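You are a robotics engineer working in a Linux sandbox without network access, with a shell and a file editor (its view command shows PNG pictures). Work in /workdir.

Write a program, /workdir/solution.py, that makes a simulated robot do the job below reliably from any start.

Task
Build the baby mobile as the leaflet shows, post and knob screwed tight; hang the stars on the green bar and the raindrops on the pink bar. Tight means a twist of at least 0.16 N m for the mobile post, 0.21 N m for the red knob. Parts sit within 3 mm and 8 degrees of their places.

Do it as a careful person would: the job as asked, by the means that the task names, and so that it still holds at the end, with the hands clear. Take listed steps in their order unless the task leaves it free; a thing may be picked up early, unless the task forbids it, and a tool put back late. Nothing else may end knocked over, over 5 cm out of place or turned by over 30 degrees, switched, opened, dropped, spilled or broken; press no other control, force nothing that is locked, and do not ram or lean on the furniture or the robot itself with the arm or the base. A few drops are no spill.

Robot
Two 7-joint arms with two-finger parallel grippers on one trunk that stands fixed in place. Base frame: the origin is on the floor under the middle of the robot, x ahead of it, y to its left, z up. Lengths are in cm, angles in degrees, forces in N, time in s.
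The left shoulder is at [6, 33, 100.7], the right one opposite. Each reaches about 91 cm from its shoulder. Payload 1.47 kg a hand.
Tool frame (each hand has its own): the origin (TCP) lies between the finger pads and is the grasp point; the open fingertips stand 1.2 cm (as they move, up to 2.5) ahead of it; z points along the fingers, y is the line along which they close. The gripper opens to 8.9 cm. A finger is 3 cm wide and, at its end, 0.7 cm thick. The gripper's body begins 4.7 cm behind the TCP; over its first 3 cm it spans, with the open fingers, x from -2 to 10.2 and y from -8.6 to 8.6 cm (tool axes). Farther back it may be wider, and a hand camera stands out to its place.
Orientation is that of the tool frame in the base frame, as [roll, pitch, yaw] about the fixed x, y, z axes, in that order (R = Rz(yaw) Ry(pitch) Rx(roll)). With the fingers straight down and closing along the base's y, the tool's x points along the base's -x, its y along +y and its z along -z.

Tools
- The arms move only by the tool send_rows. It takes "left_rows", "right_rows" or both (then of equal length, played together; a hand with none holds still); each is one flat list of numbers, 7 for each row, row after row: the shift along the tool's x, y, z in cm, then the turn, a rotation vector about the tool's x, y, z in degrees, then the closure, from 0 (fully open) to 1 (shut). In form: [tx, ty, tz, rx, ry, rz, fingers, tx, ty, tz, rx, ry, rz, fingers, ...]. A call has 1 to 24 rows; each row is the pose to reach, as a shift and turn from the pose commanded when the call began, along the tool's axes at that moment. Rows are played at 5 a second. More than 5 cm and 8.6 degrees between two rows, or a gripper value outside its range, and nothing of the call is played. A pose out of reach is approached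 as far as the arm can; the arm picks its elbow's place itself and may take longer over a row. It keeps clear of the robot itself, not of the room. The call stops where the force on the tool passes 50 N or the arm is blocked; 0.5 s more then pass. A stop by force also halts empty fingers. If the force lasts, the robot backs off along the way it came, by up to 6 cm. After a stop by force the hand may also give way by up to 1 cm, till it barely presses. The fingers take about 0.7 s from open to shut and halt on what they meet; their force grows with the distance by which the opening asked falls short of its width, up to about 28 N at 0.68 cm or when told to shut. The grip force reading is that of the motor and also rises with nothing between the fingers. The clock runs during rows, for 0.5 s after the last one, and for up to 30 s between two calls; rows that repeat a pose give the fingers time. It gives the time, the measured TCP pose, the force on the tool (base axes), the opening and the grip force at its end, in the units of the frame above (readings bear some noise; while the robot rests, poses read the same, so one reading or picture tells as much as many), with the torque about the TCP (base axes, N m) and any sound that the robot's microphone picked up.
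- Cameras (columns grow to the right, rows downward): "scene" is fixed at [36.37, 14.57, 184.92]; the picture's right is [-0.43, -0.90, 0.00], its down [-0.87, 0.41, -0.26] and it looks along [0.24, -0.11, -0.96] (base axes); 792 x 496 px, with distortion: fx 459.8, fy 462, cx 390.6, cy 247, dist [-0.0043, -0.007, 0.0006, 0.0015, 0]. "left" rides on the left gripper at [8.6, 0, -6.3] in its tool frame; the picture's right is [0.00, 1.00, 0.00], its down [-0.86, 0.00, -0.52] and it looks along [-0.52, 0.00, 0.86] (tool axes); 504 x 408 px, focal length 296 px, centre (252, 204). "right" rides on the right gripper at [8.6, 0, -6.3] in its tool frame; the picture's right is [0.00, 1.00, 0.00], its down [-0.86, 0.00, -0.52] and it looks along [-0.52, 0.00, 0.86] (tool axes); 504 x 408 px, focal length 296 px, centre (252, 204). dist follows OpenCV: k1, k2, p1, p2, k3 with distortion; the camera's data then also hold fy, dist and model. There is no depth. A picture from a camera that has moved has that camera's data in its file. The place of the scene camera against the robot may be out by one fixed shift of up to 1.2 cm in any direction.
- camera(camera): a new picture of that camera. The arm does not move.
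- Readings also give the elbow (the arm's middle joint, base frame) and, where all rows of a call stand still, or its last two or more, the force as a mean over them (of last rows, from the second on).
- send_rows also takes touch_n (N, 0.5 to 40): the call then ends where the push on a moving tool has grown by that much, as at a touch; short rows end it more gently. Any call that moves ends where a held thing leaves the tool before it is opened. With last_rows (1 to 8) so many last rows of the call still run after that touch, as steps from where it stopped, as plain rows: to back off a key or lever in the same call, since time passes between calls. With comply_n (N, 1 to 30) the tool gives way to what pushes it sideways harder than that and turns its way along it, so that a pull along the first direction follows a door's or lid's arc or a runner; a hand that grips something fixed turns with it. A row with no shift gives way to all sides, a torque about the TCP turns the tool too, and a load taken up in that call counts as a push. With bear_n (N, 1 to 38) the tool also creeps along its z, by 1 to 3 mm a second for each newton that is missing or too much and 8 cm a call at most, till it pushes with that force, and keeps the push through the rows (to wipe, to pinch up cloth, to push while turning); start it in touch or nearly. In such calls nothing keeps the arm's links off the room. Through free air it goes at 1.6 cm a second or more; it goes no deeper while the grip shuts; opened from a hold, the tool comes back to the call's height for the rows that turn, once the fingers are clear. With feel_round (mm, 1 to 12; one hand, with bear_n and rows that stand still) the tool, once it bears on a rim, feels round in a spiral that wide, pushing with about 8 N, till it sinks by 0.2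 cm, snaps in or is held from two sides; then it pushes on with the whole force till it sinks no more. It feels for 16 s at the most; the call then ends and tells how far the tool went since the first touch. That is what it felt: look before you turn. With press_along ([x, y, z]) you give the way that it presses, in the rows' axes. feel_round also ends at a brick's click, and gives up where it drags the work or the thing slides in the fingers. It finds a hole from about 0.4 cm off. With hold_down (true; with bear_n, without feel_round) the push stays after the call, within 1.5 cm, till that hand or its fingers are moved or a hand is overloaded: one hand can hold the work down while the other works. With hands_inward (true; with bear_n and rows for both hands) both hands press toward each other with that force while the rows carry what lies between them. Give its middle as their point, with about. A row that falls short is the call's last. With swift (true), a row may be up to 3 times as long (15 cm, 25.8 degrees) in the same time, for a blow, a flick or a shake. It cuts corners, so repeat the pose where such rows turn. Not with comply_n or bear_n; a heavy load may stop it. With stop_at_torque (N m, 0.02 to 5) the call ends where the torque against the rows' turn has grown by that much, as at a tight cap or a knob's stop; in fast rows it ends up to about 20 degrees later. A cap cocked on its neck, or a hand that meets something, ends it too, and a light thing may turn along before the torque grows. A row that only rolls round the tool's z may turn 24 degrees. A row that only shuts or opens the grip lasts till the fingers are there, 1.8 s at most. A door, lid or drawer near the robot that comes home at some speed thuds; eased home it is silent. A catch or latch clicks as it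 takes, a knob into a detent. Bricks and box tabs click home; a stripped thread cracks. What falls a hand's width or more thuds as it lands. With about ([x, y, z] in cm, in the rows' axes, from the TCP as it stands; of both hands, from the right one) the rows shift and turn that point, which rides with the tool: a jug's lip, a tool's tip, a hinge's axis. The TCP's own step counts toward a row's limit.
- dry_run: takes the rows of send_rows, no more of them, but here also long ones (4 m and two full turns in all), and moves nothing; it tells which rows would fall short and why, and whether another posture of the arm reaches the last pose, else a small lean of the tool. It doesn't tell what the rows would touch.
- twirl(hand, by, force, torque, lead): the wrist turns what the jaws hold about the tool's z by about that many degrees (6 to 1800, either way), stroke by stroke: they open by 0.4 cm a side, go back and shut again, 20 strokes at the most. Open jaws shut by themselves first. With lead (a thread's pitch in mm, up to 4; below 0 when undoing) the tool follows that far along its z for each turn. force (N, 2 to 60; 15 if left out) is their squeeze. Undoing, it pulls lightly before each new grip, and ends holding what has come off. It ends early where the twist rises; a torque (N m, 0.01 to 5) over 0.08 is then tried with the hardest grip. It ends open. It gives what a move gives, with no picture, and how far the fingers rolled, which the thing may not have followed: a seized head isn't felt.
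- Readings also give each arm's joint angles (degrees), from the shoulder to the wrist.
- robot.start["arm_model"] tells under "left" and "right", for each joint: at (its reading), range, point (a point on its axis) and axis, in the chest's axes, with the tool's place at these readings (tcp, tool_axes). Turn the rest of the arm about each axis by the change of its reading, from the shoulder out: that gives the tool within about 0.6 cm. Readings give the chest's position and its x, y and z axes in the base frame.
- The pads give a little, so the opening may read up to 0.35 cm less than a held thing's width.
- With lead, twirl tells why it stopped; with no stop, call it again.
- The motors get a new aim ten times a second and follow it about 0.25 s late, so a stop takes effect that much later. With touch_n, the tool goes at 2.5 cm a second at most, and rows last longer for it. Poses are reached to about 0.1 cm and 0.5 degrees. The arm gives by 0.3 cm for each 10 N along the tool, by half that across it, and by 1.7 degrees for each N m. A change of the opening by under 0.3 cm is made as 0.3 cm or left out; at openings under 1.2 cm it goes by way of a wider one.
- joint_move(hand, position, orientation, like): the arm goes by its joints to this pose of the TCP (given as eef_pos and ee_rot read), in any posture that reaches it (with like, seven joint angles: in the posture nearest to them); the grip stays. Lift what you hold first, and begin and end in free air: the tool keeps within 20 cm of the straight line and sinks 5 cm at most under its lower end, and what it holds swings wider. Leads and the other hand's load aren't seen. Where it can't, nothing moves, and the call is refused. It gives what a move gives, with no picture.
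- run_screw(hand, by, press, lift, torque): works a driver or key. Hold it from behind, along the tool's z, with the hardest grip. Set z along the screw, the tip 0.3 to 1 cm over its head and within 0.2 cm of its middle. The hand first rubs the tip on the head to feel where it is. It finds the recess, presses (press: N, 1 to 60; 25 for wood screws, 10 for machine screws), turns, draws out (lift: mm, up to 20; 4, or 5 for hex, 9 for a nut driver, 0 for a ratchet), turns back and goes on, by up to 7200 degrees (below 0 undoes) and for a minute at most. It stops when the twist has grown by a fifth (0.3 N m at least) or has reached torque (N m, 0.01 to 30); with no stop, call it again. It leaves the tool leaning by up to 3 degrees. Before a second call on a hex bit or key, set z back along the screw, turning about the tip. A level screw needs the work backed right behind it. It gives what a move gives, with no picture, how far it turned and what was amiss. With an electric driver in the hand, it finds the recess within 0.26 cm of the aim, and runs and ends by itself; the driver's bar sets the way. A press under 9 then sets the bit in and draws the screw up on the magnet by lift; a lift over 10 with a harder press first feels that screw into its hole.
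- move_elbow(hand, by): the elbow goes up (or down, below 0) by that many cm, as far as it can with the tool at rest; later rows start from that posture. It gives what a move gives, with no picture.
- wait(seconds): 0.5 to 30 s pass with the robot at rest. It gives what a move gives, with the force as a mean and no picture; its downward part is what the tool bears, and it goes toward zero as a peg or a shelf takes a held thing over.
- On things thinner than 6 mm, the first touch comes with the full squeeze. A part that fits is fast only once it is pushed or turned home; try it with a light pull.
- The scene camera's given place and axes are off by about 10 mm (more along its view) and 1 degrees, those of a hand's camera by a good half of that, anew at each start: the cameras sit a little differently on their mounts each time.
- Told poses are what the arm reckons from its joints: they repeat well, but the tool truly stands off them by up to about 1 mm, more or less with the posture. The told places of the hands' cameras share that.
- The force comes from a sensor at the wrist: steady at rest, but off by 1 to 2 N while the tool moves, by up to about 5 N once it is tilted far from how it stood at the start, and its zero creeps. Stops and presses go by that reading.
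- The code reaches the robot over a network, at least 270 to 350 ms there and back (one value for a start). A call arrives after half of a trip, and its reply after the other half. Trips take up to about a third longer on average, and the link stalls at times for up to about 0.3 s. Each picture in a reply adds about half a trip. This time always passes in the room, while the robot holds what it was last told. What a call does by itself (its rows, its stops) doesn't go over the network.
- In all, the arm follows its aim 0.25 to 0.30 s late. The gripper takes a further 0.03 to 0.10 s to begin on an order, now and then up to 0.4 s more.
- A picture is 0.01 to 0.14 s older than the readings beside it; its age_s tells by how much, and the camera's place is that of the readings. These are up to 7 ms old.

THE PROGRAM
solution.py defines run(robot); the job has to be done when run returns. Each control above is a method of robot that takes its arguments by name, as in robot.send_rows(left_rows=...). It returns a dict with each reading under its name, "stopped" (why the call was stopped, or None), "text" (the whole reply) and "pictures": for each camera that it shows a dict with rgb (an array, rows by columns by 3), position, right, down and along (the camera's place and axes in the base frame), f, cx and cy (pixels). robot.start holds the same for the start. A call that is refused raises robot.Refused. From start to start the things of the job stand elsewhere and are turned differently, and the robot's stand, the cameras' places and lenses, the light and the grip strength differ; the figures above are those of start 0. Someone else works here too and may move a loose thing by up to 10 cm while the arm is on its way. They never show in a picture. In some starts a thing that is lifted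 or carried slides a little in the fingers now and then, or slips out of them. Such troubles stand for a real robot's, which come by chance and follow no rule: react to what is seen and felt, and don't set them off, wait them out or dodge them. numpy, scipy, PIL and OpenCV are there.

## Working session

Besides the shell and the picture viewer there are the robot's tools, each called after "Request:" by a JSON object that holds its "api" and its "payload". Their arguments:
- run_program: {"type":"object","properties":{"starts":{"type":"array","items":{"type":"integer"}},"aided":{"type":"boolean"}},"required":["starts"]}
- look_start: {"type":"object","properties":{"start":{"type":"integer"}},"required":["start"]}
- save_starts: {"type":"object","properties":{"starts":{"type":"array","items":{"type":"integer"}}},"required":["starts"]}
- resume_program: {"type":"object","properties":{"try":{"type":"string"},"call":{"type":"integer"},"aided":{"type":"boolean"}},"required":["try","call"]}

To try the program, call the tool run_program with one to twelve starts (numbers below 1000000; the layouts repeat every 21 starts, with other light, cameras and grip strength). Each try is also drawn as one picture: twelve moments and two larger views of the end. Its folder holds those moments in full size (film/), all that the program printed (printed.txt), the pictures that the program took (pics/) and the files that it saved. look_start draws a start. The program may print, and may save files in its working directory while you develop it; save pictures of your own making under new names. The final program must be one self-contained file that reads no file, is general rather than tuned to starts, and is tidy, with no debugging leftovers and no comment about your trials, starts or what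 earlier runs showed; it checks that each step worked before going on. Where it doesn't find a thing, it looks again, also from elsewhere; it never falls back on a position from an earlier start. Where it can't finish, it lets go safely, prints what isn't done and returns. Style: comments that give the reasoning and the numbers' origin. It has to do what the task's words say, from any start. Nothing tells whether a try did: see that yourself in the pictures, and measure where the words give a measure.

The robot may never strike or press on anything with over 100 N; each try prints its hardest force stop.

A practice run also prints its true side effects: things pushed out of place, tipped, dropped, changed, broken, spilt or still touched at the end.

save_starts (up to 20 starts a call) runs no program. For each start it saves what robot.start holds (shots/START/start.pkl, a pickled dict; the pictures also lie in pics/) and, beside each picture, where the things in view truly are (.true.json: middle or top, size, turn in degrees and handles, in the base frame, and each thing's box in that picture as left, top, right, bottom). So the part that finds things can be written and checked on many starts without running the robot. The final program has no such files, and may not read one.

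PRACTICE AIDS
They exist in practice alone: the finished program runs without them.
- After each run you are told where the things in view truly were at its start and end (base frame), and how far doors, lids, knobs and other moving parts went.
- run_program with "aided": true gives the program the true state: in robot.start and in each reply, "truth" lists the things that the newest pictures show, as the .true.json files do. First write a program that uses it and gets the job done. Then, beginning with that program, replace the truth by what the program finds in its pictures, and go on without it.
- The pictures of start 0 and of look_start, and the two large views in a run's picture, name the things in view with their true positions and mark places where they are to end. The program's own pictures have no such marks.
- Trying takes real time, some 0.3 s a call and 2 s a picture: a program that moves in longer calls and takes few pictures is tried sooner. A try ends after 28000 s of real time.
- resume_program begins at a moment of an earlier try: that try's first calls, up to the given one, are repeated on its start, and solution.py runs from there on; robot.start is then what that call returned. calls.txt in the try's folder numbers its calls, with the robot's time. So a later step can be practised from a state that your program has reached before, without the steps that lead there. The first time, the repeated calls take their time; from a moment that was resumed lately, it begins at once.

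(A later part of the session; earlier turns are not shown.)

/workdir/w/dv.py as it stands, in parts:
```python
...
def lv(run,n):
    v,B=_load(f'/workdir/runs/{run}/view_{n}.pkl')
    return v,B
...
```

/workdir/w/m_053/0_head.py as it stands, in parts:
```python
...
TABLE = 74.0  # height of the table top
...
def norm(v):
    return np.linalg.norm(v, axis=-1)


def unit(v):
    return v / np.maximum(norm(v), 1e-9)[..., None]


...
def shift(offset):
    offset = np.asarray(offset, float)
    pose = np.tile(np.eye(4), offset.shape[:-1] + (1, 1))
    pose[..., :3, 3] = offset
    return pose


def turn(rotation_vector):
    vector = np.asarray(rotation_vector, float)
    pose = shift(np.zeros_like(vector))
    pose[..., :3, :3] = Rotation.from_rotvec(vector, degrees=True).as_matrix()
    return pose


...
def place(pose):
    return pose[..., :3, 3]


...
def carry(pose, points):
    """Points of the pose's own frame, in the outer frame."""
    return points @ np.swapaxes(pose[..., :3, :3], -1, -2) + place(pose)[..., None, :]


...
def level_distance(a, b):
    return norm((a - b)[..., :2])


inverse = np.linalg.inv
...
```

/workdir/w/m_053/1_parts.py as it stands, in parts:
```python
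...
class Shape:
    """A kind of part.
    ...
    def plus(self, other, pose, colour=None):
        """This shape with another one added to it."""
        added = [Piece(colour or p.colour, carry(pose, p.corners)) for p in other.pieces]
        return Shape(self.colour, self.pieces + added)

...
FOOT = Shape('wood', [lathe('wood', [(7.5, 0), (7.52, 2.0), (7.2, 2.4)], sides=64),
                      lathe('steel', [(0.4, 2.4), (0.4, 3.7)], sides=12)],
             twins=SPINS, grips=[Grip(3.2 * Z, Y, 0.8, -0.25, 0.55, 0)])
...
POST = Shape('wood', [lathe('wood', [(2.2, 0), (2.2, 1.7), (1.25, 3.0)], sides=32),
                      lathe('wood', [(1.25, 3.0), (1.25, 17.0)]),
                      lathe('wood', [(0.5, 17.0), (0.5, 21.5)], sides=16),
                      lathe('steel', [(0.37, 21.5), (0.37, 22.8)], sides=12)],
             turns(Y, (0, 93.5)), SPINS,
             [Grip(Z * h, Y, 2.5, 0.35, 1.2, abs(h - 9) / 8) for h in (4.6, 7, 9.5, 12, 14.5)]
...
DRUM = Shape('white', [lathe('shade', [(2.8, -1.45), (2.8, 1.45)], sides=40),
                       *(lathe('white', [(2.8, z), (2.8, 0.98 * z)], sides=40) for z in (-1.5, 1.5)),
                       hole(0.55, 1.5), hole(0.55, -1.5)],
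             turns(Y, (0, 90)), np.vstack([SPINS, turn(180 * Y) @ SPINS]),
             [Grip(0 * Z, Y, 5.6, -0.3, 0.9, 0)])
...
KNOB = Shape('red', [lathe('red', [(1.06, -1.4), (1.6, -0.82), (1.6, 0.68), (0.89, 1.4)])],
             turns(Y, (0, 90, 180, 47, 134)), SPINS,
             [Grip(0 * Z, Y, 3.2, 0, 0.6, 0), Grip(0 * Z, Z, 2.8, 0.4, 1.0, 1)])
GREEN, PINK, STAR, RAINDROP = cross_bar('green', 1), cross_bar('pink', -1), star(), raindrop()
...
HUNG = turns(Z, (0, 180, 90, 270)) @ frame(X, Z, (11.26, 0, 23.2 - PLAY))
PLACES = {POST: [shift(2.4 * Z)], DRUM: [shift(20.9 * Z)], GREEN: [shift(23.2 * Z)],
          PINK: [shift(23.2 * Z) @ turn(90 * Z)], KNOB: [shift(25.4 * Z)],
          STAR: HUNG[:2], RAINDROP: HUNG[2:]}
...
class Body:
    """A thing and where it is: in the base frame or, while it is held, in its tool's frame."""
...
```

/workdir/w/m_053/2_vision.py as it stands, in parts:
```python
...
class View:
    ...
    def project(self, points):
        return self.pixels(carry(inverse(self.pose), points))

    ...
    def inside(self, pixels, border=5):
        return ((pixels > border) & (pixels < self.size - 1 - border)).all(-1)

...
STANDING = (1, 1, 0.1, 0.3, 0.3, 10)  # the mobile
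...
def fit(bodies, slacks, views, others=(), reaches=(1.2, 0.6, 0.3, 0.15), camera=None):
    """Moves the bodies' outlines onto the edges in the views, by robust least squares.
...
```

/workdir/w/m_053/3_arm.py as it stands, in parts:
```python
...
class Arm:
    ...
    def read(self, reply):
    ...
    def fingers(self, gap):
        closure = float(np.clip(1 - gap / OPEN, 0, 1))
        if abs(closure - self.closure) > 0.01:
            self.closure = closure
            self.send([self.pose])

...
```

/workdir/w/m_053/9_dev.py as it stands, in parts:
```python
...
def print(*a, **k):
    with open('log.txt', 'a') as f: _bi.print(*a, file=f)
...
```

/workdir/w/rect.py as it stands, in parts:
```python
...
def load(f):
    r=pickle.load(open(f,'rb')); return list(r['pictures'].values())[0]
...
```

View /workdir/runs/053_start203/film.png

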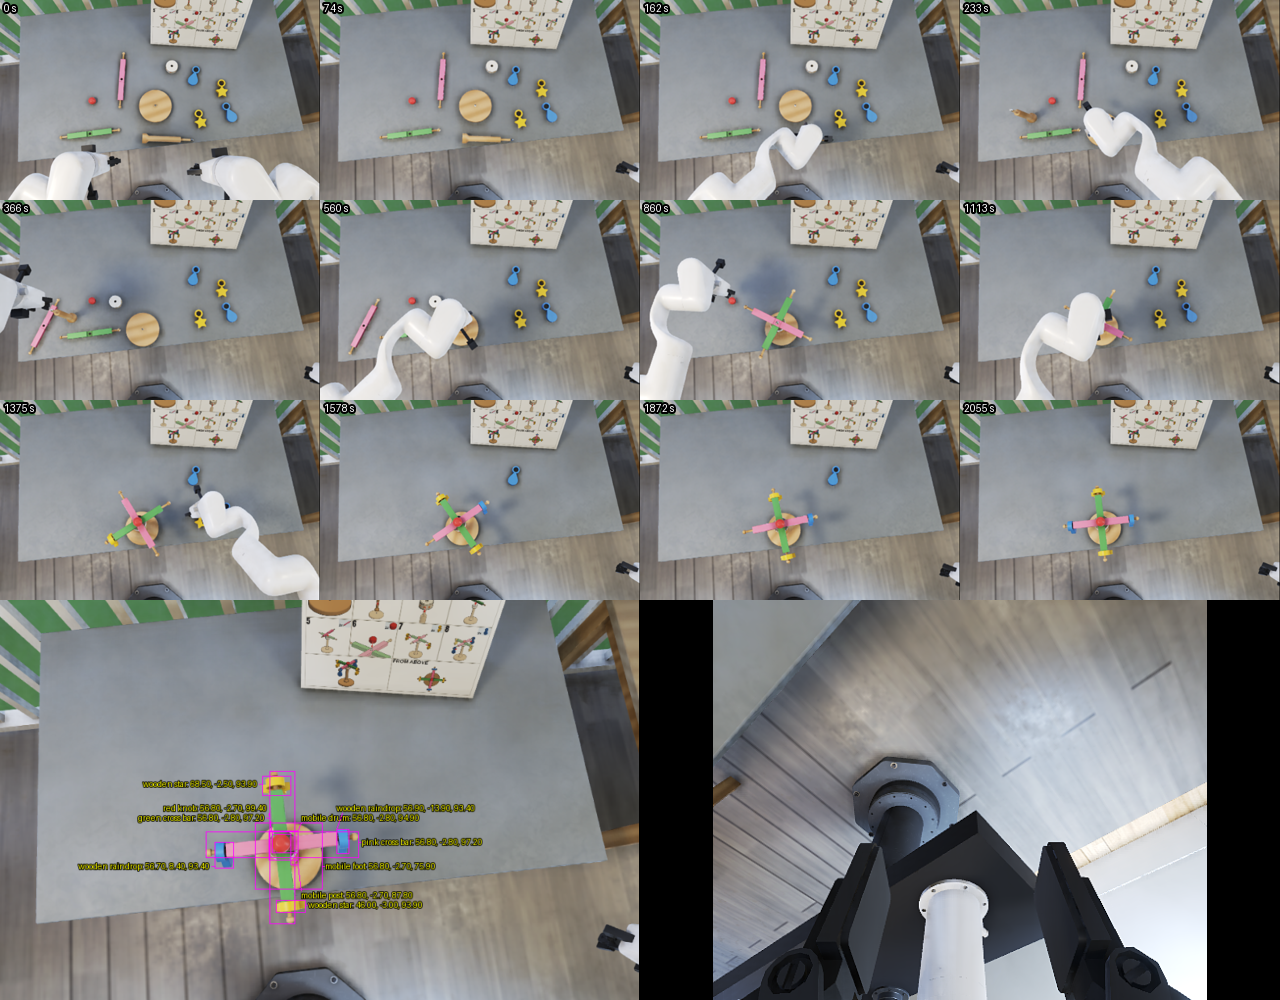

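```bash
cd /workdir; cat m/2_vision.py
```

```text
# ---------------------------------------------------------------- pictures

# Hue (middle, half-width) and the saturation at which a colour starts and is sure, once the table
# has been balanced to grey. Pink is washed out to pale lilac where the light glances off it.
HUES = {'wood': (34, 13, 0.22, 0.38), 'yellow': (50, 9, 0.30, 0.50), 'green': (120, 30, 0.15, 0.35),
        'blue': (205, 20, 0.22, 0.42), 'pink': (325, 26, 0.08, 0.25), 'red': (2, 11, 0.35, 0.58)}


def tint(colour, rgb):
    """How much each pixel looks like that colour, from 0 to 1; the table is (1, 1, 1)."""
    hue, saturation, value = np.moveaxis(cv2.cvtColor(rgb, cv2.COLOR_RGB2HSV), -1, 0)
    if colour in HUES:
        middle, width, faint, sure = HUES[colour]
        return (ramp(np.abs(wrap(hue - middle)), width + 5, width - 3)
                * ramp(saturation, faint, sure) * ramp(value, 0.1, 0.25))
    if colour == 'ink':
        return ramp(saturation, 0.25, 0.45)
    if colour == 'black':
        return ramp(value, 0.7, 0.3)
    if colour == 'grey':
        return ramp(saturation, 0.2, 0.1) * ramp(value, 0.3, 0.5) * ramp(value, 1.45, 1.25)
    # Upright paper catches less light than the white drum's top.
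    return ramp(saturation, 0.3, 0.2) * ramp(value, 1.03, 1.2 if colour == 'paper' else 1.4)


def in_work_area(points, nearest=40, farthest=115, spread=72):
    """Whether points lie in the sector ahead of the robot where its table can be."""
    distance = norm(points[..., :2])
    return (distance > nearest) & (distance < farthest) & (np.abs(heading(points)) < spread)


class Camera:
    """A camera's pose in the frame that carries it: as told, and a correction that is fitted."""

    def __init__(self, picture, carrier=np.eye(4)):
        self.told = inverse(carrier) @ frame(picture['along'], picture['right'], picture['position'])
        self.error = np.eye(4)


class View:
    """One picture, with the pose of the tool that took it and that tool's fingers."""

    def __init__(self, picture, camera, tool=np.eye(4), fingers=()):
        self.camera, self.tool, self.fingers = camera, tool, list(fingers)
        self.matrix = np.array([[picture['f'], 0, picture['cx'] - 0.5],
                                [0, picture.get('fy', picture['f']), picture['cy'] - 0.5], [0, 0, 1]])
        self.rgb = picture['rgb'].astype(np.float32)
        if 'dist' in picture:
            self.rgb = cv2.undistort(self.rgb, self.matrix, np.asarray(picture['dist']))
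        self.size = np.array(self.rgb.shape[1::-1])
        self.rgb /= np.float32(self.table_colour())

    def without_fingers(self):
        view = copy.copy(self)
        view.fingers = []
        return view

    def table_colour(self):
        """The grey table shows this picture's colour cast and exposure."""
        pixels = np.mgrid[:self.size[0]:4, :self.size[1]:4].reshape(2, -1).T
        rays, eye = self.rays(pixels) @ self.pose[:3, :3].T, place(self.pose)
        spots = eye + rays * ((TABLE - eye[2]) / np.minimum(rays[:, 2:], -1e-3))
        on_table = in_work_area(spots, 58, 95, 55)
        colours = self.rgb[pixels[:, 1], pixels[:, 0]][on_table if on_table.mean() > 0.1 else ...]
        colours = np.vstack([colours[colours.min(1) > 45], (128, 128, 128)])
        hues, cast = colours / colours.mean(1, keepdims=True), np.ones(3)
        for spread in (0.25, 0.12, 0.06):
            distance = norm(hues - cast)
            grey = distance <= max(spread, distance.min())
            cast = np.median(hues[grey], 0)
        return cast * np.median(colours[grey].mean(1))

    @property
    def pose(self):
        return self.tool @ self.camera.told @ self.camera.error

    def pixels(self, local):
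        """Pixels of points in the camera's frame; those behind it land outside the picture."""
        scaled = local / np.maximum(local[..., 2:], 1e-3)
        return np.where(local[..., 2:] > 1, (scaled @ self.matrix.T)[..., :2], -1e4)

    def project(self, points):
        return self.pixels(carry(inverse(self.pose), points))

    def rays(self, pixels):
        """Rays in the camera's frame, each of depth 1."""
        return np.c_[pixels, np.ones(len(pixels))] @ inverse(self.matrix).T

    def inside(self, pixels, border=5):
        return ((pixels > border) & (pixels < self.size - 1 - border)).all(-1)

    def sample(self, layer, points):
        """A layer's values at the points' pixels; zero outside the picture."""
        column, row = np.moveaxis(np.clip(self.project(points) + 1.5, 0, self.size + 1).astype(int), -1, 0)
        return np.pad(layer, 1)[row, column]

    def uncovered(self, bodies):
        """1 for the pixels that show neither these bodies nor the fingers."""
        layer = np.ones(self.rgb.shape[:2], np.float32)
        for body in (*bodies, *self.fingers):
            for piece in body.shape.pieces:
                local = carry(inverse(self.pose) @ body.seen_from(self), piece.corners)
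                if local[:, 2].max() > 1.5:
                    pixels = self.pixels(np.maximum(local, (-np.inf, -np.inf, 1.5)))
                    cv2.fillConvexPoly(layer, cv2.convexHull(np.int32(pixels + 0.5)), 0)
        return layer

    def cast(self, pixels, bodies):
        """Depth and colour of the first piece along each pixel's ray."""
        rays = self.rays(pixels)
        depth, colour = np.full(len(rays), np.inf), np.full(len(rays), '', 'U8')
        for body in (*bodies, *self.fingers):
            to_body = inverse(body.seen_from(self)) @ self.pose
            eye, ways = place(to_body), rays @ to_body[:3, :3].T
            lines = unit(ways)

            def passing(solid):
                offset = solid.centre - eye
                return np.flatnonzero(offset @ offset - (lines @ offset) ** 2 < solid.radius ** 2)

            for piece in body.shape.pieces if len(passing(body.shape)) else ():
                near = passing(piece)
                slope = ways[near] @ piece.planes[:, :3].T + 1e-12
                reach = -(piece.planes[:, :3] @ eye + piece.planes[:, 3]) / slope
                enter = np.where(slope < 0, reach, 0).max(1)
                hit = (enter < np.where(slope > 0, reach, np.inf).min(1)) & (enter < depth[near])
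                depth[near[hit]], colour[near[hit]] = enter[hit], piece.colour
        return depth, colour


# ---------------------------------------------------------------- fitting outlines to edges

class Outline:
    """Points of a body's outline that a view should show, each with the colours on its two sides."""

    def __init__(self, view, body, others):
        self.view, self.body = view, body
        edges, colours = body.shape.edges, body.shape.edge_colours
        eye = np.r_[place(inverse(body.seen_from(view)) @ view.pose), 1]
        rim = ((edges[:, 9:13] @ eye > 0) != (edges[:, 13:17] @ eye > 0)) & (colours != 'mask')
        self.edges, inner = edges[rim], colours[rim]
        local, pixels, normals = self.projected()
        keep = np.flatnonzero(view.inside(pixels))
        keep = keep[thin(np.c_[pixels[keep], np.round(normals[keep]) * 2.5], 2.5)]
        depth, outer = view.cast(pixels[keep] + 1.5 * normals[keep], [body, *others])
        shown = (depth > local[keep, 2] - 0.3) & (outer != inner[keep]) & (outer != 'mask')
        self.edges, self.inner, self.outer = self.edges[keep[shown]], inner[keep[shown]], outer[shown]

    def projected(self):
        """The points in the camera's frame, their pixels, and their outward normals in the picture."""
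        pose = inverse(self.view.pose) @ self.body.seen_from(self.view)
        local = carry(pose, self.edges[:, :3])
        across = np.cross(local, self.edges[:, 3:6] @ pose[:3, :3].T)
        across *= np.sign(np.sum(across * (local - carry(pose, self.edges[:, 6:9])), 1))[:, None]
        return local, self.view.pixels(local), unit(across[:, :2])

    def search(self, reach):
        """Looks for each point's edge within reach (cm) along its normal.

        Returns the points, normals, offsets in pixels, and how convincing each edge is (0 to 1).
        """
        local, pixels, normals = self.projected()
        step = np.maximum(reach * self.view.matrix[0, 0] / np.maximum(local[:, 2], 1) / 12, 0.5)
        along = np.arange(-16, 17) * step[:, None]
        spots = (pixels[:, None] + along[..., None] * normals[:, None]).astype(np.float32)
        rgb = cv2.remap(self.view.rgb, spots[..., 0], spots[..., 1], cv2.INTER_LINEAR,
                        borderMode=cv2.BORDER_REPLICATE)
        # Shading darkens a part's side and the table at its foot, so hue tells more than brightness.
        hues = 1.5 * rgb / (rgb.mean(-1, keepdims=True) + 0.5)
        signal = np.where(np.isin(self.inner, list(HUES))[:, None, None], hues, rgb)
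        change = norm(signal[:, 5:-3] - signal[:, 3:-5])
        # The right edge has the part's colour on its inner side only; a hole, on its outer side.
        fits = np.full(change.shape, 0.7)
        for colour in {*self.inner, *self.outer} & {*HUES, 'white', 'paper', 'black'}:
            score = tint(colour, rgb)
            drop = score[:, :-8] - score[:, 8:]
            fits[self.inner == colour] = drop[self.inner == colour]
            mouth = (self.inner == 'hole') & (self.outer == colour)
            fits[mouth] = 0.5 - 0.5 * drop[mouth]
        merit = np.sqrt(change) * (np.maximum(fits, 0) + 0.15)
        best = (merit * (1 - 0.5 * np.linspace(-1, 1, 25) ** 2)).argmax(1)
        rows = np.arange(len(best))
        window = np.clip(best[:, None] + np.arange(-2, 3), 0, 24)
        weights = change[rows[:, None], window] ** 4 + 1e-12
        offset = ((weights * window).sum(1) / weights.sum(1) - 12) * step
        return local, normals, offset, ramp(merit[rows, best], 0.05, 0.25)


class Fit(namedtuple('Fit', 'body good bad rough')):
    """A fitted body, and how many of its outline points do and do not lie on an edge.

    rough: the mean square of their distances from the edges, each cut off at 1.4 mm.
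    """

    @property
    def support(self):
        return self.good / (self.good + self.bad + 5)

    @property
    def worth(self):
        """For comparing fits of one thing: few misses tell more than many hits."""
        return self.good ** 0.5 * self.support ** 3


# How far a pose may well be off: three shifts, and three turns about the body's middle.
FIXED = (1e-4,) * 6
LEVEL = (1, 1, 1e-4, 1e-4, 1e-4, 15)  # on the table, as it lay before
LYING = (1, 1, 0.1, 0.7, 0.7, 15)     # on the table
LEANING = (1.5, 1.5, 1, 12, 12, 15)   # on some other part
GRIPPED = (0.6, 0.1, 0.5, 2, 8, 2)    # between the pads, in the tool's axes
STANDING = (1, 1, 0.1, 0.3, 0.3, 10)  # the mobile
UPRIGHT = (1, 1, 0.3, 0.3, 0.3, 1)    # a screw on its stud


def fit(bodies, slacks, views, others=(), reaches=(1.2, 0.6, 0.3, 0.15), camera=None):
    """Moves the bodies' outlines onto the edges in the views, by robust least squares.

    Returns a Fit for each body and leaves the given ones as they are. A camera that is given
    has its error fitted too.
    """
    first, bodies = bodies, [body.at(body.pose) for body in bodies]
    slack = np.r_[np.ravel(slacks), (0.6, 0.6, 0.6, 0.7, 0.7, 0.7) if camera else FIXED]
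    for reach in reaches:
        outlines = [(k, Outline(view, body, [b for b in (*bodies, *others) if b is not body]))
                    for k, body in enumerate(bodies) for view in views]
        for _ in range(3):
            pairs = [(b.middle - a.middle, b.pose @ inverse(a.pose)) for a, b in zip(first, bodies)]
            error = camera.error if camera else np.eye(4)
            moved = np.concatenate([np.r_[offset, rotation_vector(turned)]
                                    for offset, turned in pairs + [(place(error), error)]])
            matrix, vector = np.diag(slack ** -2.0), -moved / slack ** 2
            good, bad, rough = np.zeros((3, len(bodies)))
            for k, outline in outlines:
                if not len(outline.edges):
                    continue
                view, body = outline.view, bodies[k]
                local, normals, offset, merit = outline.search(reach)
                scale = view.matrix[0, 0] / np.maximum(local[:, 2], 1)
                pull = np.c_[normals, -np.sum(normals * local[:, :2], 1) / local[:, 2]] * scale[:, None]
                to_camera = inverse(view.pose) @ body.seen_from(view) @ inverse(body.pose)
                lever = local - carry(to_camera, body.middle[None])
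                rows = np.zeros((len(local), len(slack)))
                rows[:, 6 * k:6 * k + 3] = pull @ to_camera[:3, :3]
                rows[:, 6 * k + 3:6 * k + 6] = np.radians(np.cross(lever, pull) @ to_camera[:3, :3])
                rows[:, -6:] = -np.c_[pull, np.radians(np.cross(local, pull))]
                # Neighbouring points share their errors, so each counts as if it were 2 px off.
                spread = 0.7 + 0.35 * reach * scale
                weight = merit / (1 + (offset / spread) ** 2) ** 2 / (1.3 + spread) ** 2
                matrix += rows.T @ (rows * weight[:, None])
                vector += rows.T @ (offset * weight)
                agree = merit * ramp(np.abs(offset) - 0.04 * scale, 2.0, 1.0)
                good[k] += agree.sum()
                bad[k] += (1 - agree).sum()
                rough[k] += np.minimum((offset / scale) ** 2, 0.02).sum()
            steps = np.linalg.solve(matrix, vector).reshape(-1, 6)
            for body, step in zip(bodies, steps):
                body.pose = shift(step[:3]) @ swing(body.pose, body.middle, step[3:])
            if camera:
                camera.error = camera.error @ shift(steps[-1, :3]) @ turn(steps[-1, 3:])
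    return [Fit(*values) for values in zip(bodies, good, bad, (rough + 0.02) / (good + bad + 1))]


def refit(body, views, others, reaches=(1.2, 0.6, 0.3, 0.15)):
    """Fits a loose body flat on the table, or on something else if the edges clearly say so."""
    flat = body.laid_flat()
    result, = fit([flat], [LYING], views, others, reaches)
    if result.support < 0.9 and abs(flat.middle[2] - body.middle[2]) > 0.2:
        raised, = fit([body], [LYING], views, others, reaches)
        result = raised if raised.worth > 1.1 * result.worth else result
    if result.support < 0.9 and len(views) > 1:
        leaning, = fit([body], [LEANING], views, others, (2.0, *reaches))
        if leaning.worth > 1.25 * result.worth and leaning.support > 0.7 and leaning.body.height > -0.25:
            return leaning
    return result


def hole_shown(view, poses):
    """For poses of the knob: up to 1 if the view shows its hole there, down to -1 if it should but fails to.

    Closing the gaps in the red area gives the face as it would look without a hole. The hole is
    50 to 90 % darker than that; a shadow, 35 % at the most.
    """
    mouths = place(poses @ shift(-1.3 * Z))
    lines, red = mouths - place(view.pose), view.rgb[..., 0]

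    def disc(diameter):
        radius = int(diameter / 2 * view.matrix[0, 0] / max(norm(lines[0]), 5))
        return cv2.getStructuringElement(cv2.MORPH_ELLIPSE, (2 * radius + 1,) * 2)

    # Squared colours are more saturated, so a face that the light washes out still counts as red.
    face = cv2.morphologyEx(red * tint('red', view.rgb ** 2), cv2.MORPH_CLOSE, disc(1.1))
    dark = ramp(view.sample(cv2.dilate(1 - (red + 0.03) / (face + 0.03), disc(0.4)), mouths), 0.35, 0.5)
    facing = np.sum(unit(lines) * poses[:, :3, 2], 1)
    return (dark * ramp(facing, 0.15, 0.35)
            - (1 - dark) * ramp(facing, 0.35, 0.55) * (view.sample(face, mouths) > 0.1))


def knob_up(knob, before, views, others):
    """The knob is nearly a ball: its hole narrows the choice, then the least rough outline wins."""
    axis = Z if before is None else before[:3, 2]
    poses = np.vstack([(SPINS if abs(rest[2, 2]) < 0.9 else SAME) @ rest for rest in KNOB.rests])
    poses = shift(knob.middle * (X + Y) + (TABLE + knob.height * (knob.height > 1)) * Z) @ poses
    shown = sum(hole_shown(view, poses) for view in views)
    # The outlines differ by 1 mm, which is under a pixel from more than 30 cm away.
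    near = [view for view in views if norm(place(view.pose) - knob.middle) < 30]
    fits = [fit([knob.at(pose)], [(1, 1, 0.3, 0.7, 0.7, 15)], near or views, others, (0.4, 0.2))[0]
            for pose in poses[shown > shown.max() - 0.4]]
    habit = 0.8 if near else 0.1
    return min(fits, key=lambda each: each.rough * (habit if each.body.pose[:3, 2] @ axis > 0.94 else 1))


def way_up(result, before, views, others):
    """Settles which side of a fitted knob or bar is up; their outlines change little as they roll."""
    shape, best = result and result.body.shape, None
    if shape is KNOB:
        best = knob_up(result.body, before, views, others)
    elif shape in (GREEN, PINK) and result.support < 0.9:
        fits = [fit([result.body.at(pose)], [LEANING], views, others, (0.8, 0.4, 0.15))[0]
                for pose in result.body.pose @ turns(X, range(0, 360, 30))]
        best = max((each for each in fits if each.support > 0.9 and each.worth > 1.25 * result.worth),
                   key=lambda each: each.worth, default=None)
    return refit(best.body, views, others, (0.3, 0.15)) if best else result


# ---------------------------------------------------------------- finding things

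def probes(shape, rest):
    """Points on the top of a resting shape, and points on the table around it."""
    skin = carry(rest, np.vstack([0.85 * p.skin + 0.15 * p.centre for p in shape.pieces
                                  if p.colour == shape.colour]))
    inner = skin[skin[:, 2] > 0.3 * skin[:, 2].max()]
    footprint = carry(rest, shape.skin) * (X + Y)
    cell = max(0.7, shape.radius / 8)
    around = grid(shape.radius + 2 * cell, 0.4)
    outer = around[np.abs(cKDTree(footprint).query(around)[0] - 1.3 * cell) < 0.2]
    return inner[thin(inner, cell)], outer[thin(outer, 1.5 * cell)] + 0.5 * Z


def guesses(view, shape, others, spots):
    """(score, pose) for ways the shape may lie on the spots: its colour on it, grey round it."""
    shown = view.uncovered(others)
    own, grey = tint(shape.colour, view.rgb) * shown, tint('grey', view.rgb) * shown
    if shape.colour == 'wood':  # the parts are brighter than the table, the furniture's legs darker
        own *= ramp(view.rgb.max(-1), 0.2, 1.0)
    spots = spots[thin(spots, max(0.6, shape.radius / 12))]
    found = []
    for rest in shape.rests:
        inner, outer = probes(shape, rest)
        cross = carry(rest, shape.centre[None]) + 0.9 * np.array([X, Y, -X, -Y, 0 * Z])
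        ring = carry(SPINS, np.array([(shape.radius + 1.5) * X]))[:, 0]
        # Of a part that lies across the foot, only the ends stand out.
        near = spots[(view.sample(own, spots[:, None] + cross).max(1) > 0.3) | (spots[:, 2] > TABLE)]
        near = near[view.sample(grey, near[:, None] + ring).mean(1) > 0.12]
        upright = len(shape.twins) > 2 and abs(rest[2, 2]) > 0.9
        yaws = turns(Z, [0] if upright else np.arange(0, 360, np.clip(100 / shape.radius, 6, 30)))
        scores = np.array([
            view.sample(1.5 * own - 0.5 * shown, near[:, None] + carry(yaw, inner)).mean(1)
            + view.sample(0.5 * grey - own, near[:, None] + carry(yaw, outer)).mean(1) for yaw in yaws])
        for _ in range(3 if len(near) else 0):
            j, i = np.unravel_index(scores.argmax(), scores.shape)
            found.append((scores[j, i], shift(near[i]) @ yaws[j] @ rest))
            scores[np.ix_(yaws[:, 0, :2] @ yaws[j, 0, :2] > 0, norm(near - near[i]) < shape.radius)] = -1
    return found


def leaflet_guesses(view, shape, others, spots):
    """Its paper is as pale as the robot's arms, so the leaflet is known by its printed pictures."""
    def on_sheet(*rows):  # (height, places across), read off a picture of it
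        return np.array([(x, (z - 0.3) * LEAN, z) for z, xs in rows for x in xs])

    printed = on_sheet((19, (-17, -13)), (12.6, (-15, -5, 5, 15)), (9.7, (-15, -5, 5, 15)),
                       (6.3, (-10,)), (4.2, (9, 11)), (2.3, (-10,)))
    blank = on_sheet((2, (-19, -15, -4, 0, 4, 16, 19)), (5.5, (-19, -15, -4, 16, 19)))
    paper, grey = tint('paper', view.rgb) * view.uncovered(others), tint('grey', view.rgb)
    ink = cv2.dilate(tint('ink', view.rgb), np.ones((5, 5), np.uint8))
    spots = spots[thin(spots, 1.0)]
    spots = spots[view.sample(paper, spots + 3 * Z) > 0.2]
    if not len(spots):
        return []
    poses = (shift(spots)[:, None] @ turns(Z, range(-160, -10, 3))).reshape(-1, 4, 4)
    scores = (view.sample(ink, carry(poses, printed)).mean(1)
              * view.sample(paper * (1 - ink), carry(poses, blank)).mean(1)
              * view.sample(grey, carry(poses, np.outer(range(-18, 19, 6), X) - 2 * Y)).mean(1))
    return [(scores.max() ** (1 / 3), poses[scores.argmax()])]


def locate(body, views, others, spots):
    """The best Fit of the body on any of the spots, or None if it is not in the views."""
    guess = leaflet_guesses if body.shape is LEAFLET else guesses
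    found = [each for view in views for each in guess(view, body.shape, others, spots)]
    found.sort(key=lambda each: -each[0])
    best, most, rests = None, 0, []
    reaches = (max(1.2, body.shape.radius / 8), 1.0, 0.5, 0.15)
    for score, pose in found:
        rests.append(body.shape.rest_of(pose))
        if score > max(0.3, 0.6 * found[0][0]) and rests.count(rests[-1]) <= 4:
            result = refit(body.at(pose), views, others, reaches)
            # Some rests differ only in a hole or notch; the usual one wins unless the edges object.
            worth = result.worth * score ** 0.5 * (1 if rests[-1] else 1.1)
            known = any(b.shape is body.shape and norm(b.middle - result.body.middle) < 2 for b in others)
            if result.support > 0.45 and worth > most and not known:
                best, most = result, worth
    return way_up(best, body.pose, views, others)


def table_sides(view, points):
    """Half-planes (a, b, c), with a x + b y + c < 0 on the table that the points rest on.

    Its top measures 130 x 72 cm. Each pair of sides is tried at every place round the points, and
    only what lies between all the well-marked pairs counts as table.
    """
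    rgb = cv2.GaussianBlur(view.rgb, (0, 0), 0.8)

    def pairs(normal, width):
        along, across = points @ normal, points @ np.cross(Z, normal)
        offsets = np.arange(along.max() - width, along.min(), 0.4)
        line = np.outer(np.linspace(across.min(), across.max(), 60), np.cross(Z, normal)) + TABLE * Z
        marks = np.zeros(len(offsets))
        for side, outward in ((offsets, -0.8), (offsets + width, 0.8)) if len(offsets) else ():
            inner, outer, deep = (np.dstack([view.sample(rgb[..., c], line + np.outer(side + step, normal)[:, None])
                                             for c in range(3)]) for step in (-outward, outward, -4 * outward))
            step = norm(inner - outer) - norm(inner - deep)  # the table itself is plain
            marks += (ramp(step, 0.02, 0.2) * tint('grey', inner) * outer.any(-1)).mean(1)
        return [(mark, [np.r_[-normal[:2], offset], np.r_[normal[:2], -offset - width]])
                for mark, offset in zip(marks, offsets)]

    def well_marked(found):
        best = max(mark for mark, _ in found)
        return np.vstack([sides for mark, sides in found if mark >= 0.9 * best - 0.08])

    long_sides = well_marked([pair for yaw in range(-60, 61) for pair in pairs(toward(yaw), 72)])
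    return np.vstack([long_sides, well_marked(pairs(toward(heading(long_sides[1::2].mean(0)) + 90), 130))])
```

```bash
cd /workdir; cat w/dv.py; cat > w/al4.py <<'E'
exec(open('/workdir/w/dv.py').read())
BARE=FOOT
for s in (POST,DRUM,GREEN,PINK,KNOB): BARE=BARE.plus(s,PLACES[s][0])
TOP=Shape('wood',[p for p in BARE.pieces if p.centre[2]>19])
SH=[STAR,STAR,RAINDROP,RAINDROP]
out=[]
for d in sorted(sum([glob.glob('/workdir/runs/'+p) for p in sys.argv[1:]],[])):
    run=d.split('/')[-1]
    ns=sorted(int(g.split('_')[-1][:-5]) for g in glob.glob(d+'/truth_*.json'))
    for n in ns:
        T=json.load(open(f'{d}/truth_{n}.json'))
        ax=[t['centre'] for t in T if any(k in t['name'] for k in('knob','drum','green','pink')) and t['centre'][2]>94]
        H=[t for t in T if ('star' in t['name'] or 'rain' in t['name']) and 93<t['centre'][2]<94.3]
        if len(ax)<4 or not H: continue
        ax=np.mean(ax,0)
        v,B=lv(run,n)
        g=[t for t in T if 'green' in t['name']][0]
        pose=shift(ax*(X+Y)+TABLE*Z)@turn(g['yaw']*Z)
        hung=[]
        for t in H:
            r=level_distance(np.array(t['centre']),ax)-11.26
            k=min(range(4),key=lambda k:level_distance(place(pose@HUNG[k]),np.array(t['centre'])))
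            if abs(r)<0.6: hung.append((k,r))
        others=[b for b in B if b.holder and b.holder is v.fingers[0].holder]
        for k,r in hung:
            ring=place(pose@HUNG[k]); eye=place(v.pose)
            if not v.inside(v.project(ring[None]),30)[0] or norm(ring-eye)>50 or norm(ring-eye)<12: continue
            whole=BARE
            for j,_ in hung: whole=whole.plus(SH[j],HUNG[j],'mask')
            rest=BARE
            for j,_ in hung:
                if j!=k: rest=rest.plus(SH[j],HUNG[j],'mask')
            row=[run[-3:],n,k,r,norm(ring-eye),unit(ring-eye)@(pose@HUNG[k])[:3,2],unit(ring-eye)[2]]
            p=fit([Body('m',whole,pose)],[STANDING],[v],others)[0].body.pose
            res,=fit([Body('o',SH[k],p@HUNG[k])],[(0.5,0.5,0.3,8,8,8)],[v],others+[Body('m',rest,p)])
            e=inverse(p@HUNG[k])@res.body.pose
            row+=[e[2,3],res.support,res.good]
            out.append(row); builtins.print(*[round(x,2) if isinstance(x,float) else x for x in row],flush=True)
E
sed -i '1a import builtins,sys' w/al4.py; export OMP_NUM_THREADS=1; (timeout 500 python w/al4.py '053_start20[1-5]' > w/a.txt 2>&1 &); timeout 500 python w/al4.py '053_start21*' '053_start20[6-9]' > w/b.txt 2>&1; wc -l w/a.txt w/b.txt; tail -5 w/b.txt
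```

```text
import sys,glob,pickle,os,json,time
sys.path.insert(0,'/workdir')
exec(''.join(open(f).read() for f in sorted(glob.glob('/workdir/m/[0-9]*.py'))))
exec(open('/workdir/w/dbg.py').read())
def lv(run,n):
    v,B=_load(f'/workdir/runs/{run}/view_{n}.pkl')
    return v,B
def byname(B,n): return [b for b in B if b.name==n][0]
def st(run,n=None):
    ns=sorted(int(f.split('_')[-1][:-4]) for f in glob.glob(f'/workdir/runs/{run}/state_*.pkl'))
    n=ns[-1] if n is None else max(k for k in ns if k<=n)
    job,step=_load(f'/workdir/runs/{run}/state_{n}.pkl'); _S['job']=job
    return job
import builtins; print=builtins.print
def _log(*a): pass
def pic(run,name):
    d=json.load(open(f'/workdir/runs/{run}/pics/{name}.json')); d['rgb']=cv2.imread(f'/workdir/runs/{run}/pics/{name}.png')[...,::-1].copy(); return d
  247 w/a.txt
  374 w/b.txt
  621 total
212 1112 2 -0.0 33.98 1.0 -0.06 0.01 0.45 5.37
212 1119 1 0.19 29.98 0.4 -0.0 0.51 0.71 93.38
212 1119 0 -0.01 29.36 0.36 -0.0 0.19 0.7 87.67
212 1119 2 -0.0 38.71 1.0 -0.0 -0.01 0.62 9.25
212 1119 3 -0.21 16.2 -1.0 -0.01 -0.23 0.86 171.17
```

```bash
cd /workdir; cat > w/al5.py <<'E'
import numpy as np
A=np.vstack([np.loadtxt(f) for f in('/workdir/w/a.txt','/workdir/w/b.txt')])
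run,n,k,r,d,c,up,e,sup,good=A.T
err=e-r
print(len(A))
for lo,hi in((-1.01,-.8),(-.8,-.5),(-.5,-.2),(-.2,.2),(.2,.5),(.5,.8),(.8,1.01)):
  for dl,dh in((12,22),(22,32),(32,50)):
    for nm,u in(('top',up<-0.6),('side',up>=-0.6)):
        m=(c>lo)&(c<=hi)&(d>dl)&(d<=dh)&(sup>0.6)&(good>40)&u
        if m.sum()>2: print(f'c {lo:5.1f}..{hi:4.1f} d {dl}-{dh} {nm:4s} n {m.sum():3d} mean {err[m].mean():+.2f} sd {err[m].std():.2f} max {abs(err[m]).max():.2f}')
E
python w/al5.py
```

```text
621
c  -1.0..-0.8 d 12-22 side n  41 mean -0.11 sd 0.11 max 0.30
c  -0.8..-0.5 d 12-22 top  n   5 mean -0.15 sd 0.17 max 0.48
c  -0.2.. 0.2 d 12-22 top  n   5 mean +0.01 sd 0.04 max 0.09
c  -0.2.. 0.2 d 22-32 top  n   7 mean +0.01 sd 0.02 max 0.05
c   0.2.. 0.5 d 12-22 top  n  60 mean +0.06 sd 0.07 max 0.22
c   0.2.. 0.5 d 22-32 top  n  10 mean +0.04 sd 0.03 max 0.09
c   0.2.. 0.5 d 22-32 side n 115 mean +0.13 sd 0.09 max 0.35
c   0.5.. 0.8 d 12-22 top  n  53 mean +0.06 sd 0.06 max 0.20
c   0.5.. 0.8 d 22-32 top  n 100 mean +0.05 sd 0.08 max 0.24
c   0.5.. 0.8 d 22-32 side n  52 mean +0.16 sd 0.12 max 0.37
c   0.8.. 1.0 d 22-32 side n  28 mean +0.09 sd 0.10 max 0.25
c   0.8.. 1.0 d 32-50 side n   8 mean +0.15 sd 0.08 max 0.27
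```

```bash
cd /workdir; python - <<'E'
s=open('w/al4.py').read()
s=s.replace("""            row+=[e[2,3],res.support,res.good]
""","""            row+=[e[2,3],res.support,res.good]
            for sl in ((0.5,0.5,0.01,8,8,8),(0.5,0.5,0.01,1.5,1.5,1.5)):
                res,=fit([Body('o',SH[k],p@HUNG[k])],[sl],[v],others+[Body('m',rest,p)])
                e=inverse(p@HUNG[k])@res.body.pose
                row+=[e[2,3],carry(e,SH[k].centre[None])[0,2]]
""").replace("norm(ring-eye)<12: continue","norm(ring-eye)<12 or unit(ring-eye)[2]>-0.6: continue")
open('w/al4.py','w').write(s)
E
cat > w/al5.py <<'E'
import numpy as np
A=np.vstack([np.loadtxt(f) for f in('/workdir/w/a.txt','/workdir/w/b.txt')])
run,n,k,r,d,c,up,e,sup,good=A.T[:10]
E=np.c_[e,A[:,10:]]-r[:,None]
for lo,hi in((-1.01,-.8),(-.8,-.5),(-.5,-.2),(-.2,.2),(.2,.5),(.5,.8),(.8,1.01)):
  for dl,dh in((12,22),(22,32),(32,50)):
        m=(c>lo)&(c<=hi)&(d>dl)&(d<=dh)&(sup>0.6)&(good>40)
        if m.sum()>2: print(f'c {lo:5.1f}..{hi:4.1f} d {dl}-{dh} n {m.sum():3d} ',' | '.join(f'{x.mean():+.2f} {x.std():.2f} {abs(x).max():.2f}' for x in E[m].T))
E
export OMP_NUM_THREADS=1; (timeout 500 python w/al4.py '053_start20[1-6]' > w/a.txt 2>&1 &); timeout 500 python w/al4.py '053_start21*' '053_start20[7-9]' > w/b.txt 2>&1; sleep 20; python w/al5.py
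```

```text
c  -0.8..-0.5 d 12-22 n   5  -0.15 0.17 0.48 | +0.00 0.37 0.72 | -0.02 0.30 0.60 | +0.03 0.30 0.56 | +0.00 0.26 0.51
c  -0.2.. 0.2 d 12-22 n   5  +0.01 0.04 0.09 | -0.01 0.04 0.08 | -0.00 0.04 0.07 | -0.00 0.04 0.08 | -0.01 0.04 0.06
c  -0.2.. 0.2 d 22-32 n   7  +0.01 0.02 0.05 | +0.01 0.02 0.06 | +0.03 0.03 0.08 | +0.01 0.02 0.06 | +0.02 0.02 0.06
c   0.2.. 0.5 d 12-22 n  60  +0.06 0.07 0.22 | -0.01 0.06 0.17 | +0.02 0.05 0.14 | -0.01 0.06 0.17 | +0.02 0.05 0.15
c   0.2.. 0.5 d 22-32 n  10  +0.04 0.03 0.09 | -0.02 0.04 0.08 | +0.02 0.04 0.08 | -0.02 0.04 0.09 | +0.02 0.04 0.07
c   0.5.. 0.8 d 12-22 n  53  +0.06 0.06 0.20 | -0.04 0.04 0.11 | +0.01 0.04 0.10 | -0.03 0.04 0.10 | +0.01 0.04 0.10
c   0.5.. 0.8 d 22-32 n 101  +0.05 0.08 0.24 | -0.06 0.05 0.20 | -0.00 0.06 0.22 | -0.06 0.05 0.21 | -0.04 0.06 0.22
```

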